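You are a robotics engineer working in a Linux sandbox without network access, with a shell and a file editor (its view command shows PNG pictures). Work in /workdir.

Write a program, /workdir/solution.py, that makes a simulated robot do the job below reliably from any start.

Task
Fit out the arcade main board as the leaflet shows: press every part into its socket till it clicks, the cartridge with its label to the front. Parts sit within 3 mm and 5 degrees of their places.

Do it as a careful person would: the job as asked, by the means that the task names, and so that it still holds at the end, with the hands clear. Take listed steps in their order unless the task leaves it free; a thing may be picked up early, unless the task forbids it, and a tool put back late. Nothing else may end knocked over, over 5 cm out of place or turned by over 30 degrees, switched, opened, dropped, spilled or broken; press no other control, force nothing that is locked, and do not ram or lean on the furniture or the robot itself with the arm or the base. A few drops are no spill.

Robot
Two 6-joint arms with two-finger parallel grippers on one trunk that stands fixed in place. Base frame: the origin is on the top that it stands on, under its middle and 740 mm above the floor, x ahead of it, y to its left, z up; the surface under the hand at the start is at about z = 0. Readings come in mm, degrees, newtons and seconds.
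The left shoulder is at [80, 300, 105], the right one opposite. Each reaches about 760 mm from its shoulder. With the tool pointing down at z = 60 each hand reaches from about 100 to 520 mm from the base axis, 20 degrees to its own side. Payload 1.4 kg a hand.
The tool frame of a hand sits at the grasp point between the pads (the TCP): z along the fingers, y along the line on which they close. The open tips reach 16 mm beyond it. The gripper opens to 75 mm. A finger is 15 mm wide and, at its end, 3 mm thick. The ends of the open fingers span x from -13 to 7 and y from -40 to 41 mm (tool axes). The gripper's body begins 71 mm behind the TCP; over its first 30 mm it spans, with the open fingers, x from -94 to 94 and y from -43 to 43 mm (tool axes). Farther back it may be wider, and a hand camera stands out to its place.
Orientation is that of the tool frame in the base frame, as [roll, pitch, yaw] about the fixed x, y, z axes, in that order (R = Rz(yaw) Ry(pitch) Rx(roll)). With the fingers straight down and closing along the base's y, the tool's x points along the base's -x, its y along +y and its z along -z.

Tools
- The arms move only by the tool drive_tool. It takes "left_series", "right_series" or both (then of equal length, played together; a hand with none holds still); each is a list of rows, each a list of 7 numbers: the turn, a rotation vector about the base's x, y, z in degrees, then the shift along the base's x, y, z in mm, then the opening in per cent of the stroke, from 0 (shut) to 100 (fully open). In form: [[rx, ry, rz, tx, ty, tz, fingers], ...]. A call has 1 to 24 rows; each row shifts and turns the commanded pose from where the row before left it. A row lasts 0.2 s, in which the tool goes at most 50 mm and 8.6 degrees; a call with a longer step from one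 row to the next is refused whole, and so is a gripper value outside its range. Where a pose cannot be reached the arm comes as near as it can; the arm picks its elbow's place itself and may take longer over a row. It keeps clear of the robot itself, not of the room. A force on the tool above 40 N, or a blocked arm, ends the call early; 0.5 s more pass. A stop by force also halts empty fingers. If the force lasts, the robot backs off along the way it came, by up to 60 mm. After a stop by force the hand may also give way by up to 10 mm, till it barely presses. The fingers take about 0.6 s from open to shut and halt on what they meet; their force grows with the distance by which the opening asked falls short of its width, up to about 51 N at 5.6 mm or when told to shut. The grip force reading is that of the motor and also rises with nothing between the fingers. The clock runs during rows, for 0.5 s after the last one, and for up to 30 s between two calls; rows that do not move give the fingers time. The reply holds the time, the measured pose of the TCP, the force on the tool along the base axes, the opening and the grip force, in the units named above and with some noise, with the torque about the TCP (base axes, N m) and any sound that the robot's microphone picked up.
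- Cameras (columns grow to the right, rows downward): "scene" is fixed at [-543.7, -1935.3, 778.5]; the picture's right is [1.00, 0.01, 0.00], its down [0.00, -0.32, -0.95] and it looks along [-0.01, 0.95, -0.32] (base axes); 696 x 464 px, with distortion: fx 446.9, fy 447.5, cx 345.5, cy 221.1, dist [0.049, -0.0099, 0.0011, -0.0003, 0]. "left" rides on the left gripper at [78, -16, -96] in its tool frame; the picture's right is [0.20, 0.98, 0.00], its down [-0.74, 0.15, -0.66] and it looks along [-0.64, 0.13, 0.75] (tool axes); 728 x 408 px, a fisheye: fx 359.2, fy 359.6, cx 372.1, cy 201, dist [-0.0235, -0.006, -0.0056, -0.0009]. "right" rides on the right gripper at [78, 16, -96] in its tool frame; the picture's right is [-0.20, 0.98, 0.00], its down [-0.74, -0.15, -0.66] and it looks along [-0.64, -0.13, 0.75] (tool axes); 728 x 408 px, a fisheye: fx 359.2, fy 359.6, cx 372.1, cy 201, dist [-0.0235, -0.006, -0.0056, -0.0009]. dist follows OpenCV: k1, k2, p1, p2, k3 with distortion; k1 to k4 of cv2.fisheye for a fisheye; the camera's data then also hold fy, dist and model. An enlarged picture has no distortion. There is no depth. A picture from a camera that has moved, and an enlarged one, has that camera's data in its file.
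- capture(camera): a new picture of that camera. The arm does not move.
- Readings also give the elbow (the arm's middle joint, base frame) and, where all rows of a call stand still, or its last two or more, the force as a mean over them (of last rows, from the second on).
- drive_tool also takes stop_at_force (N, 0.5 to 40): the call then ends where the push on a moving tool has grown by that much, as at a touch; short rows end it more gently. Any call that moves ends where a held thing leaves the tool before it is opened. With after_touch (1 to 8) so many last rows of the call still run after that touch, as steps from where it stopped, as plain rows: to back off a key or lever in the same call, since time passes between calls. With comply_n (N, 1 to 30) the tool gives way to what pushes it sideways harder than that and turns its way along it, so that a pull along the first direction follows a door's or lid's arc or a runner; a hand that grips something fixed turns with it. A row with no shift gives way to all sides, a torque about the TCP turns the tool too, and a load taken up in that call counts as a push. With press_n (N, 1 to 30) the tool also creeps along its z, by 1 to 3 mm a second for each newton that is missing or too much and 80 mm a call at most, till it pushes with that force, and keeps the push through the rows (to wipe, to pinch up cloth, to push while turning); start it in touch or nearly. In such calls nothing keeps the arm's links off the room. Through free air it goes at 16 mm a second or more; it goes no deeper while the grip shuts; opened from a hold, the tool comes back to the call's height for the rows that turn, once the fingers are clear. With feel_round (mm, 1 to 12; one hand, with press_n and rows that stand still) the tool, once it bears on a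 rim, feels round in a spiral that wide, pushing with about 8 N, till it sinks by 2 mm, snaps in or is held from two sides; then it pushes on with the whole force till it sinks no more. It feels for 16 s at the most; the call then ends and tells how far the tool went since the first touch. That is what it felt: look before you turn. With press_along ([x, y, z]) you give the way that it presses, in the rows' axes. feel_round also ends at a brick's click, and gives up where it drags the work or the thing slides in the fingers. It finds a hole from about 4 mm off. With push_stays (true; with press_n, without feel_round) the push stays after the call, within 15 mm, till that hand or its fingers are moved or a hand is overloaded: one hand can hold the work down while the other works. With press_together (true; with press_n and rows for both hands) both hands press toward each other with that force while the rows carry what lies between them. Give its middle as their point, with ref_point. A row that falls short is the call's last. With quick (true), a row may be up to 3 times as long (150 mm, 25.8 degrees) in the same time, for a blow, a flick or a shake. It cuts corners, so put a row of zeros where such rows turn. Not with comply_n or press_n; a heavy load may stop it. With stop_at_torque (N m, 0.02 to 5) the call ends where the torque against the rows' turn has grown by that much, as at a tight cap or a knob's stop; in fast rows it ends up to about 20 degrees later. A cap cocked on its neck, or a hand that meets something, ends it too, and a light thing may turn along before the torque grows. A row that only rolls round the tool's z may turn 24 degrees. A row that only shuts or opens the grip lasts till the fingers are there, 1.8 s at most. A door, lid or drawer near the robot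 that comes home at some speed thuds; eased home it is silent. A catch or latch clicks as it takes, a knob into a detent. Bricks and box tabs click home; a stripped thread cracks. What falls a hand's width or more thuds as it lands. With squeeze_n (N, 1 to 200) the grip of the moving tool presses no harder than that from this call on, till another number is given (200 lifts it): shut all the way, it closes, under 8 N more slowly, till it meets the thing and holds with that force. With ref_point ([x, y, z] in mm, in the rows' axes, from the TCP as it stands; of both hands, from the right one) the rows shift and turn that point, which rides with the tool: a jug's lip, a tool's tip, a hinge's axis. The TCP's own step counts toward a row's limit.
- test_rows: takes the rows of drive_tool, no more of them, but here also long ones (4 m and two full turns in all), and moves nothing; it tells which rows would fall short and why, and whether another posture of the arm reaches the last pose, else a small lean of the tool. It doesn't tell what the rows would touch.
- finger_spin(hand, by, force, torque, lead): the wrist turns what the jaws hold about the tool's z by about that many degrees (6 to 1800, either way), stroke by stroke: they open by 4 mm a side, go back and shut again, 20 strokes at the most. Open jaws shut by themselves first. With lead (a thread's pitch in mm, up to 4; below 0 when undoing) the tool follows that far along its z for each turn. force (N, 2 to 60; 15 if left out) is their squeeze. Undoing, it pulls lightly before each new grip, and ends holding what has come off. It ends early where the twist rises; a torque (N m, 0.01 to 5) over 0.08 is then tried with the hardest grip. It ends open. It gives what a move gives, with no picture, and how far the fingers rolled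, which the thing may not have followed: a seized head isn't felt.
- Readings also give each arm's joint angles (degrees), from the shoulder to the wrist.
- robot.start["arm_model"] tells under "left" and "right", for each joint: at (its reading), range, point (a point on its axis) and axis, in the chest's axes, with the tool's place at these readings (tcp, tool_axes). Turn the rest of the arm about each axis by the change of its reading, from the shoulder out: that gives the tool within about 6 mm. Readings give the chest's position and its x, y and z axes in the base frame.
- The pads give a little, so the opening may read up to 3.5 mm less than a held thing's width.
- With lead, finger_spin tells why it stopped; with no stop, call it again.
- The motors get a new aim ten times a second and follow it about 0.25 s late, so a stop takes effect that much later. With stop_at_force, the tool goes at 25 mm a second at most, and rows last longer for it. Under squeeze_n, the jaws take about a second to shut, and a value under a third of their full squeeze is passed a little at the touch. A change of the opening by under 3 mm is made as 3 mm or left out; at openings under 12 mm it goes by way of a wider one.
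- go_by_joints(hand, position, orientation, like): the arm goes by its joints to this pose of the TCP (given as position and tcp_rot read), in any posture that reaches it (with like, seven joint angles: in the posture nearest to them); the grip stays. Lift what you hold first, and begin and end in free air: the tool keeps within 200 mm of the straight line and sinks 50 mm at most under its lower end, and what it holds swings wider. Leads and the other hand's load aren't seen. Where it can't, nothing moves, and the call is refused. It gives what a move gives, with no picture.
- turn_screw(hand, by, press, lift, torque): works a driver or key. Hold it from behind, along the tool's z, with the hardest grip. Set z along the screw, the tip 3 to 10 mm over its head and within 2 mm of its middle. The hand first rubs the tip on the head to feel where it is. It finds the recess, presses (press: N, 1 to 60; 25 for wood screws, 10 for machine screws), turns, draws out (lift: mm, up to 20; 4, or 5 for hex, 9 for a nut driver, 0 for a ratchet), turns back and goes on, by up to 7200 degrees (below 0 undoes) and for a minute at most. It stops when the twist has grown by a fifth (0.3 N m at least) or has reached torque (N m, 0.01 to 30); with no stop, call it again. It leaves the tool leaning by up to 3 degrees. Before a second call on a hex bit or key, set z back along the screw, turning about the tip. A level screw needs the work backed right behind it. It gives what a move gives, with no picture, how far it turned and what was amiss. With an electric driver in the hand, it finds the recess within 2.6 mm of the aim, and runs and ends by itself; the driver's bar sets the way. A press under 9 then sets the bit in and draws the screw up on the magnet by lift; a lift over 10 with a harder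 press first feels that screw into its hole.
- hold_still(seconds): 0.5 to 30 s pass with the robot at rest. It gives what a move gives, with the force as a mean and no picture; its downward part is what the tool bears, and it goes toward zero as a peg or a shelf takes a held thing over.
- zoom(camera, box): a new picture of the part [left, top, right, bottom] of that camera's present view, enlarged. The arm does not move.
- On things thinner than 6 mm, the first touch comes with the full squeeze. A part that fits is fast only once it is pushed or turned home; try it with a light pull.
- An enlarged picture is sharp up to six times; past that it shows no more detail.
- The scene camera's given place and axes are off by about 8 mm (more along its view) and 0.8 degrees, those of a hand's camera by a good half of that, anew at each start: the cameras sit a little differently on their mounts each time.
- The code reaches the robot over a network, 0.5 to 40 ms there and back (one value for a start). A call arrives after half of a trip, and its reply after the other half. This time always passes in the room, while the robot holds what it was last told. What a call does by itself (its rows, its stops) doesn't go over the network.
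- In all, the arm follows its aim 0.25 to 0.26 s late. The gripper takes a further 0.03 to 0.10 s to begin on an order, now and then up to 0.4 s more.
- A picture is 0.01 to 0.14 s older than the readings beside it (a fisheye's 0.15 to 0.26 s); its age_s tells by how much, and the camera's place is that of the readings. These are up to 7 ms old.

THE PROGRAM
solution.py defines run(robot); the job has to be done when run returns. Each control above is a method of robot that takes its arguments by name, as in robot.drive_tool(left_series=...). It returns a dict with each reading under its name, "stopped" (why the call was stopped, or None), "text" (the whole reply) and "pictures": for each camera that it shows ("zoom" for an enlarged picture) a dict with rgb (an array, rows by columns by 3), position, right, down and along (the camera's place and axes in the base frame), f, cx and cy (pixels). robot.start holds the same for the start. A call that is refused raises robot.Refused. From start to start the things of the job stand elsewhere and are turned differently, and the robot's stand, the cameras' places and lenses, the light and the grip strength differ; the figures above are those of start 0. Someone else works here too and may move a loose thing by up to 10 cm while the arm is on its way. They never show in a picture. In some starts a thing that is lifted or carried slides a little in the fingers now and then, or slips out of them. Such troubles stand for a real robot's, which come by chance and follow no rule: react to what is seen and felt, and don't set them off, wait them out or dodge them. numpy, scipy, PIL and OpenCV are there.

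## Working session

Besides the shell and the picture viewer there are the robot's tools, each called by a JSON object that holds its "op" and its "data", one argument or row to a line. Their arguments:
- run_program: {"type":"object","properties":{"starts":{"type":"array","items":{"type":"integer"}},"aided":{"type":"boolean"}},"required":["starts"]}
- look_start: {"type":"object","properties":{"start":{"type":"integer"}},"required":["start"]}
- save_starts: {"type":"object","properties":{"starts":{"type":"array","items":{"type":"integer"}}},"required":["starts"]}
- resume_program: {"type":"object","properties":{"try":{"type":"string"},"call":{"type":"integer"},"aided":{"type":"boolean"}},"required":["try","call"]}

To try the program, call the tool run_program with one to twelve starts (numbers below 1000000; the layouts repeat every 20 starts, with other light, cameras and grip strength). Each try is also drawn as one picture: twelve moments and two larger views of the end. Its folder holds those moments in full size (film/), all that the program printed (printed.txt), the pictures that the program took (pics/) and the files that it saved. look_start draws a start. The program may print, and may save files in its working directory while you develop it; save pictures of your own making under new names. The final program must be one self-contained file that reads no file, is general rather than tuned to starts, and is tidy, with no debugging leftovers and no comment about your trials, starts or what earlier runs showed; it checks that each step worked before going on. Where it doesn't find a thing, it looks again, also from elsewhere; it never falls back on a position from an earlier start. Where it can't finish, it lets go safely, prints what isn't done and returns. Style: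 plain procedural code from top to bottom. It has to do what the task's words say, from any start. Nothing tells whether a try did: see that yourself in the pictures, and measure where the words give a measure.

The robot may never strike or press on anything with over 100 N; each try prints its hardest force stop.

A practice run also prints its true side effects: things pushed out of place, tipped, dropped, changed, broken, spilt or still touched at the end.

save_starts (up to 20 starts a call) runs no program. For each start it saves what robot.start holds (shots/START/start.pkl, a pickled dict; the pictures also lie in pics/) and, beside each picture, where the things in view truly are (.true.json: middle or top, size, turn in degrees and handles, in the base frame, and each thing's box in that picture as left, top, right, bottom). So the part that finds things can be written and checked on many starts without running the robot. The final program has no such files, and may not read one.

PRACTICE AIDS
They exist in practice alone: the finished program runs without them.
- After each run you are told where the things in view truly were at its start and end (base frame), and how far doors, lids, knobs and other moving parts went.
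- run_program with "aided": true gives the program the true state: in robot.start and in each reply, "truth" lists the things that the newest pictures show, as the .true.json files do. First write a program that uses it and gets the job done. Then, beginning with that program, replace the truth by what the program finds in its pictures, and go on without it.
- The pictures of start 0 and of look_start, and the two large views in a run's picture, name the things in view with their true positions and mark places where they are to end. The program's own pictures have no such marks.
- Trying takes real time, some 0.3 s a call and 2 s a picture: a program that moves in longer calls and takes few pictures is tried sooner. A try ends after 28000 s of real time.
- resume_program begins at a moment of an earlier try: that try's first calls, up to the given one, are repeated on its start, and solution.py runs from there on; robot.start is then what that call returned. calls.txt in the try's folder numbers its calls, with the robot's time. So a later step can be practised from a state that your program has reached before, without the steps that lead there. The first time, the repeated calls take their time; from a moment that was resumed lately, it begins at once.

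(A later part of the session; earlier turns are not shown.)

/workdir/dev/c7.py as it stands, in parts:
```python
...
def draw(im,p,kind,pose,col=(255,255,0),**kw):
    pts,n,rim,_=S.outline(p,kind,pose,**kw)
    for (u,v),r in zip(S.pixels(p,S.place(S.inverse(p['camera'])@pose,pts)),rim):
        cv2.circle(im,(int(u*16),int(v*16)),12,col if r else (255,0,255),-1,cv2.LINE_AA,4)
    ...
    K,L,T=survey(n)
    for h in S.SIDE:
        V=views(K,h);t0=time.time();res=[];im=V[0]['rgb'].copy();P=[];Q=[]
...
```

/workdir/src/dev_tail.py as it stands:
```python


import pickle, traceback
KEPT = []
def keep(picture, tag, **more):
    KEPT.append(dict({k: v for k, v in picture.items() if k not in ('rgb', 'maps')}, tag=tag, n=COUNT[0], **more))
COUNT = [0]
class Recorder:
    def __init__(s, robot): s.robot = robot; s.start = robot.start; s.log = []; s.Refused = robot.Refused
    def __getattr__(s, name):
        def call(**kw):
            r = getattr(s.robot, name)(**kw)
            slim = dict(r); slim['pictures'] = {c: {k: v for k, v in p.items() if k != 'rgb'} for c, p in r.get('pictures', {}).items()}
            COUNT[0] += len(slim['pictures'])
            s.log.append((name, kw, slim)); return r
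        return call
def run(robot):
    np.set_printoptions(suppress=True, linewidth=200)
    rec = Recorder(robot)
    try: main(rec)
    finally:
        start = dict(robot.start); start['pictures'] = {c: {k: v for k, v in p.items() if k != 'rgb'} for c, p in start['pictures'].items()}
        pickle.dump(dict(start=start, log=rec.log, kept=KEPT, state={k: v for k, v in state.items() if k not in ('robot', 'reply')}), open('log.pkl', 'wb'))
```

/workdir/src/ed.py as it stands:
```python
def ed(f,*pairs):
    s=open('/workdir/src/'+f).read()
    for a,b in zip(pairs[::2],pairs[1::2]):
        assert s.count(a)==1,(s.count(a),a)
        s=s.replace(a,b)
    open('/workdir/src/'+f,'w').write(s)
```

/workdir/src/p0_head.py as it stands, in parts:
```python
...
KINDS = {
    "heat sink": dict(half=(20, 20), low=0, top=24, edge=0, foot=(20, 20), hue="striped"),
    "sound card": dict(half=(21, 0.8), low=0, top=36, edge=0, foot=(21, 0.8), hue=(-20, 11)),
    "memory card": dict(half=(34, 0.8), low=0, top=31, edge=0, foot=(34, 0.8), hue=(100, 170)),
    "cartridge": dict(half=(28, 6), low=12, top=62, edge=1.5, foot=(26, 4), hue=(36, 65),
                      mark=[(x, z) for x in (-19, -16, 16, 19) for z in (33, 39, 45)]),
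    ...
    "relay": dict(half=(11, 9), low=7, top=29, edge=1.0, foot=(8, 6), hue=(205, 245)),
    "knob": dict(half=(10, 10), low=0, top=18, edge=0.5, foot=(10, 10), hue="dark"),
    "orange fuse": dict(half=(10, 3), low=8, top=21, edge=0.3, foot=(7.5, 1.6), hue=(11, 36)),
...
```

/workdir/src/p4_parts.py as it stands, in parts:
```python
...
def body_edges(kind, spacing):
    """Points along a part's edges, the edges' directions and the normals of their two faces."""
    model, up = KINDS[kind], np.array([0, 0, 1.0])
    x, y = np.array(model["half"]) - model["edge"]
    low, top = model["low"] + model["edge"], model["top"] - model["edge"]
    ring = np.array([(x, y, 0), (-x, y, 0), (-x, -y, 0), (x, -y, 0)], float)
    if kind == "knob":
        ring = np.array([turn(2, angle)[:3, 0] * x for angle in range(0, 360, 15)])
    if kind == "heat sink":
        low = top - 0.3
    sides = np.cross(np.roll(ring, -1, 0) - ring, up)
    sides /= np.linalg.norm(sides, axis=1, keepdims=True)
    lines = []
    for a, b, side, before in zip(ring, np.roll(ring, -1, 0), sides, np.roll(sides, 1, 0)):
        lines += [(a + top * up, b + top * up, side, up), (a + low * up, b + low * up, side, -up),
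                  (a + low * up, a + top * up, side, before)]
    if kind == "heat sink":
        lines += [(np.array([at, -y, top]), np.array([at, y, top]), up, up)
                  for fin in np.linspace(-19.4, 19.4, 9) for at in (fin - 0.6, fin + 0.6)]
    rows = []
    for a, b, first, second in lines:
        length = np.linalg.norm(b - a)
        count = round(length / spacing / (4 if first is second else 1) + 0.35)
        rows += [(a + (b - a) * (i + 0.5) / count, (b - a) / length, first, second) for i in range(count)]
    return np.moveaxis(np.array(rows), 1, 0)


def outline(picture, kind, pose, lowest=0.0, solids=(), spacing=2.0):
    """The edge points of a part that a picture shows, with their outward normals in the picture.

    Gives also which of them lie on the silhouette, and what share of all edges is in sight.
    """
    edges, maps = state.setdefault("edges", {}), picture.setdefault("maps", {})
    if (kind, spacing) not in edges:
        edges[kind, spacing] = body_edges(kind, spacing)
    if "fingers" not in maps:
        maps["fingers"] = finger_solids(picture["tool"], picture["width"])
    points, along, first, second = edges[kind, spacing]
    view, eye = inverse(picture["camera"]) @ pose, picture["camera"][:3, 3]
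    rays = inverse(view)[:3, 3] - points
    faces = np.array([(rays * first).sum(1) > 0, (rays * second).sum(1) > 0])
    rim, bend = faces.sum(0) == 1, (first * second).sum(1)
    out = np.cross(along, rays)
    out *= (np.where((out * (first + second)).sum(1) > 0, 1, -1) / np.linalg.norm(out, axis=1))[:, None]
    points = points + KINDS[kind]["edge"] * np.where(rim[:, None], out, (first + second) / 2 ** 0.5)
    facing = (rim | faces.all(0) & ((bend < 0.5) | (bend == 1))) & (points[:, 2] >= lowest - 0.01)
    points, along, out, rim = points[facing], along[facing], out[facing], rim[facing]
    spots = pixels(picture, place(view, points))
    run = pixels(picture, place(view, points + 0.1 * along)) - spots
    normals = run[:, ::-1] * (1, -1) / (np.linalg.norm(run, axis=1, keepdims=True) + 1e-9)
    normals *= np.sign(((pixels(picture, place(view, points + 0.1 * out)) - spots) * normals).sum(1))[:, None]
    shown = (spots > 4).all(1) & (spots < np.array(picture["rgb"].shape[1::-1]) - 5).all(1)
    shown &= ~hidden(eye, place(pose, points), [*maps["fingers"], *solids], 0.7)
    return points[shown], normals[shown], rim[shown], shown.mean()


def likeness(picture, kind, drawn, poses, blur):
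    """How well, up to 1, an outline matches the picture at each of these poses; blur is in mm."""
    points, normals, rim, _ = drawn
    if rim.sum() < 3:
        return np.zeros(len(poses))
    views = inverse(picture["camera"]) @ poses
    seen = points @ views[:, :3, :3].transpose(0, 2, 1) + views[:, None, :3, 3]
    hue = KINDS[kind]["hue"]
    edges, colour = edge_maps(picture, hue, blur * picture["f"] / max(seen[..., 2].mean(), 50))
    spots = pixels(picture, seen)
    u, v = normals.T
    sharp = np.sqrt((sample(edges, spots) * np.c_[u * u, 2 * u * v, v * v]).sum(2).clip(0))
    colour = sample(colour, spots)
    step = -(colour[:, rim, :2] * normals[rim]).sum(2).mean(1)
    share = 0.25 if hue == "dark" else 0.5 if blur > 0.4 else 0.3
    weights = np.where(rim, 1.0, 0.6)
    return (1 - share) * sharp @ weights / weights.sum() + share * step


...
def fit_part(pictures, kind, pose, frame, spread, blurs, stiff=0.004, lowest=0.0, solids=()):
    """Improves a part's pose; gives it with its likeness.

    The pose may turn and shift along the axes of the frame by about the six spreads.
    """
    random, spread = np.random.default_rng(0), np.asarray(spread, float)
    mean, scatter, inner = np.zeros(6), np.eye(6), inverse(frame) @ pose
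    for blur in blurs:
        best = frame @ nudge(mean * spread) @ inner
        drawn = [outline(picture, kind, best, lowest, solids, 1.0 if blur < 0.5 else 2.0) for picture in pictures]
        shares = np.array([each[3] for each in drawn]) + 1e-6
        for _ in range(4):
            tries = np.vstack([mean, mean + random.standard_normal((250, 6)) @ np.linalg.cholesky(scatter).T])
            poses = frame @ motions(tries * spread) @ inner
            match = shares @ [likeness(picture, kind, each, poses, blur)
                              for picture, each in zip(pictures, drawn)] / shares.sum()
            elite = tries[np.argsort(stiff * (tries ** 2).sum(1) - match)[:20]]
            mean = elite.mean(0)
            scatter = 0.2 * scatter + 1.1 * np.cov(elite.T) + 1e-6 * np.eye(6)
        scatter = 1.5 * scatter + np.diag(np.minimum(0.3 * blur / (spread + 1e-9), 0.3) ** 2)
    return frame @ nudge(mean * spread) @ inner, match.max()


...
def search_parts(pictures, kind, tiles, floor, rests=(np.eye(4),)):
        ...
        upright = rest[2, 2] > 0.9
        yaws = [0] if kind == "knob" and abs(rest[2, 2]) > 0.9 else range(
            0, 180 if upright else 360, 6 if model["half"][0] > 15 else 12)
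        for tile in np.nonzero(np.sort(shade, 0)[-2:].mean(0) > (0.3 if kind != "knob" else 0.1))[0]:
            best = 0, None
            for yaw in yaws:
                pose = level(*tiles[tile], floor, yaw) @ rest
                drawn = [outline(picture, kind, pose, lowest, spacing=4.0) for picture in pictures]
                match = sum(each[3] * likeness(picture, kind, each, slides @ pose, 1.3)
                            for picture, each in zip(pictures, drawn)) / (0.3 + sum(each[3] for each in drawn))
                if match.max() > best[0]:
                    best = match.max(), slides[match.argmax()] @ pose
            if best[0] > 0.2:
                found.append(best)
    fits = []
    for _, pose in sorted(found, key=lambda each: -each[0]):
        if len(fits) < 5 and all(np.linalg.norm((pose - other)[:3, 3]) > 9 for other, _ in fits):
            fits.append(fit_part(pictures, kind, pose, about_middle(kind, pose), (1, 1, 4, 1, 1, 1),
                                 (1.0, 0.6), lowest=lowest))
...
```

View /workdir/v/a.png

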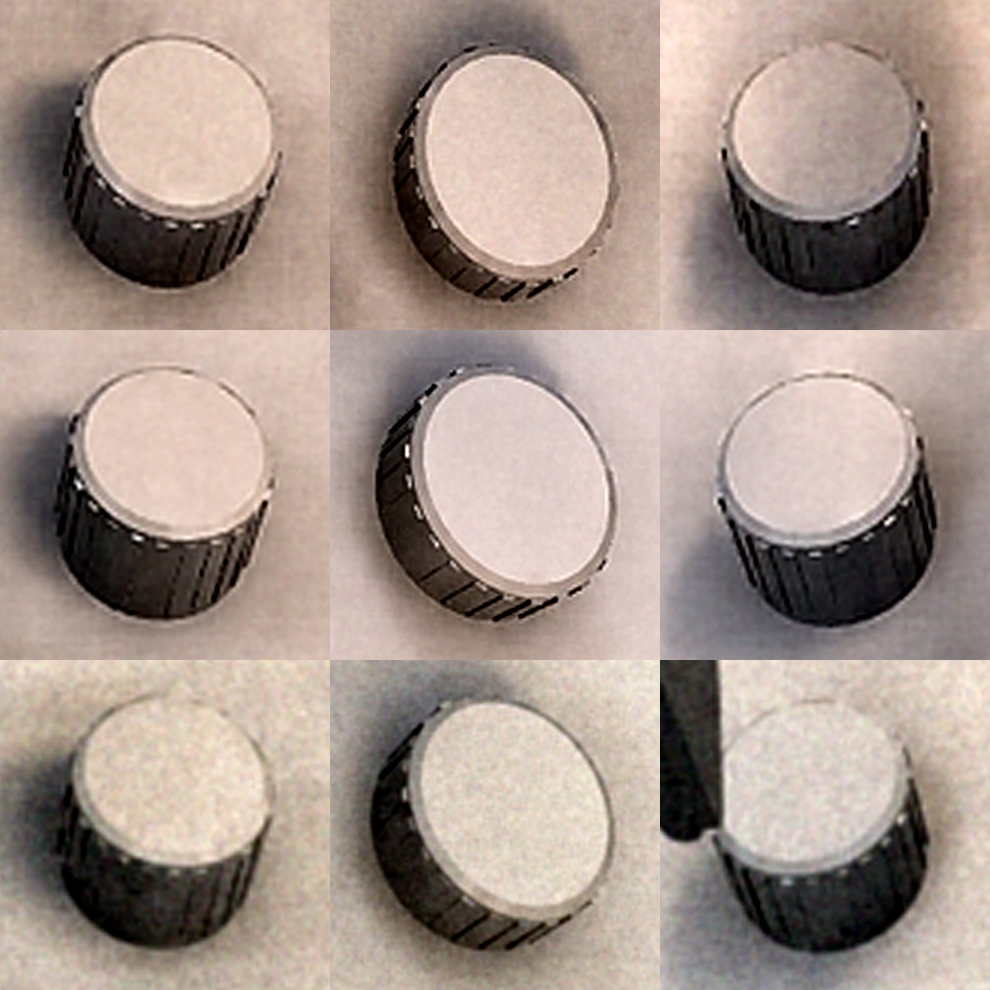

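```bash
cd /workdir/src; python3 - <<'E'
from ed import ed
ed('p4_parts.py',
'''    points, along, out, rim = points[facing], along[facing], out[facing], rim[facing]
''','''    if kind == "knob":
        brow = faces.all(0) & (second[:, 2] > 0)
        out[brow] *= np.sign(out[brow, 2:])
        rim = brow | rim & (faces[0] | (second[:, 2] == 0))
    points, along, out, rim = points[facing], along[facing], out[facing], rim[facing]
''',
'''    normals = run[:, ::-1] * (1, -1) / (np.linalg.norm(run, axis=1, keepdims=True) + 1e-9)
''','''    lengths = np.linalg.norm(run, axis=1) + 1e-9
    normals = run[:, ::-1] * (1, -1) / lengths[:, None]
''',
'''    return points[shown], normals[shown], rim[shown], shown.mean()
''','''    return dict(points=points[shown], normals=normals[shown], rim=rim[shown],
                lengths=lengths[shown], share=lengths[shown].sum() / lengths.sum())
''',
'''    points, normals, rim, _ = drawn
''','''    points, normals, rim, lengths = (drawn[key] for key in ("points", "normals", "rim", "lengths"))
''',
'''    step = -(colour[:, rim, :2] * normals[rim]).sum(2).mean(1)
    share = 0.25 if hue == "dark" else 0.5 if blur > 0.4 else 0.3
    weights = np.where(rim, 1.0, 0.6)
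''','''    step = -(colour[:, rim, :2] * normals[rim]).sum(2) @ lengths[rim] / lengths[rim].sum()
    share = 0.5 if blur > 0.4 else 0.3
    weights = np.where(rim, 1.0, 0.6) * lengths
''',
'''[each[3] for each in drawn]) + 1e-6''','''[each["share"] for each in drawn]) + 1e-6''',
'''                match = sum(each[3] * likeness(picture, kind, each, slides @ pose, 1.3)
                            for picture, each in zip(pictures, drawn)) / (0.3 + sum(each[3] for each in drawn))
''','''                shares = np.array([each["share"] for each in drawn])
                match = shares @ [likeness(picture, kind, each, slides @ pose, 1.3)
                                  for picture, each in zip(pictures, drawn)] / (0.3 + shares.sum())
''',
'''    Gives also which of them lie on the silhouette, and what share of all edges is in sight.''','''    rim marks those where the part's colour ends; share tells how much of all is in sight.''',
'''    points = points + KINDS[kind]["edge"]''','''    points = points + KINDS[kind]["edge"]''')
ed('p0_head.py','low=0, top=18, edge=0.5','low=0, top=18, edge=1.0')
E
cat > build.sh <<'E'
#!/bin/sh
cd /workdir/src; cat p0_head.py p1_geom.py p2_board.py p3_tray.py p4_parts.py "$@" dev_tail.py > ../solution.py; python3 -m py_compile ../solution.py
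E
chmod +x build.sh; ./build.sh t_survey.py; cd ../dev
python3 - <<'E'
s=open('c7.py').read()
s=s.replace("pts,n,rim,_=S.outline(p,kind,pose,**kw)","o=S.outline(p,kind,pose,**kw);pts,rim=o['points'],o['rim']").replace("for h in S.SIDE:","for h in os.environ.get('H','left right').split():")
open('c7.py','w').write(s)
E
(export H=right OMP_NUM_THREADS=1; python3 c7.py 20 21 25 26 27 28 29 31 > ../v/o1.txt &  python3 c7.py 33 34 35 36 37 38 39 30 > ../v/o2.txt; wait); cat ../v/o1.txt ../v/o2.txt
```

```text
20 r 4s dong 57|35 plug 70/68|20 rela 79/75/72|38 knob 45|28 oran 72| red  72| dxy 1.2 z -1.2..0.5 yaw 0.7
21 r 4s dong 58|25 plug 69/67|37 rela 74/70/68|33 knob 40|30 oran 68| red  69| dxy 1.4 z -0.6..1.3 yaw 1.2
25 r 4s dong 67|31 plug 76/71|34 rela 76/75/73|22 knob 42|32 oran 76| red  74| dxy 0.7 z -0.1..1.6 yaw 1.2
26 r 4s dong 60|30 plug 71/70|30 rela 72/70/67|29 knob 46|30 oran 71| red  71| dxy 1.2 z 0.1..2.7 yaw 0.9
27 r 5s dong 68|27 plug 73/70|30 rela 76/76/75|35 knob 43|29 oran 66| red  73| dxy 0.8 z -1.5..-0.4 yaw 1.4
28 r 4s dong 52|27 plug 60/58|27 rela 60/60/60|28 knob 38|27 oran 61| red  53| dxy 1.2 z -2.0..-0.1 yaw 1.7
29 r 3s dong 62|26 plug 72/68|29 rela 73/71/67|28 knob 45|31 oran 72| red  67| dxy 0.9 z -0.5..1.6 yaw 0.9
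31 r 4s dong 62|27 plug 71/68|28 rela 76/75/73|32 knob 42|30 oran 73| red  73| dxy 0.4 z -0.4..1.7 yaw 1.6
33 r 5s dong 60|27 plug 73/68| rela 71/67/67|32 knob 45|26 oran 66| red  73| dxy 0.9 z -0.3..1.5 yaw 1.3
34 r 4s dong 59|33 plug 67/67|29 rela 72/71/70|31 knob 41|29 oran 69| red  62| dxy 2.1 z -1.0..-0.1 yaw 0.8
35 r 4s dong 64|27 plug 69/66|36 rela 73/73/73|33 knob 47|31 oran 67| red  67| dxy 1.4 z 0.1..1.5 yaw 1.0
36 r 4s dong 62|29 plug 73/72|25 rela 78/73/71|39 knob 46|29 oran 72| red  67| dxy 0.6 z -0.0..1.9 yaw 1.0
37 r 5s dong 67|32 plug 74/67|40 rela 73/72/70|32 knob 47|29 oran 73| red  73| dxy 1.7 z 0.3..2.2 yaw 1.4
38 r 5s dong 64|29 plug 77/74|44 rela 77/74/73|32 knob 45|31 oran 73| red  76| dxy 0.9 z -0.1..1.2 yaw 0.3
39 r 4s dong 42|32 plug 63/61| rela 66/62/61|29 knob 37|28 oran 55| red  66| dxy 1.3 z -1.9..-0.2 yaw 1.0
30 r 4s dong 60|32 plug 69/64|32 rela 74/70/68| knob 45|33 oran 34| red  73| dxy 47.0 z -0.8..1.7 yaw 2.5
```

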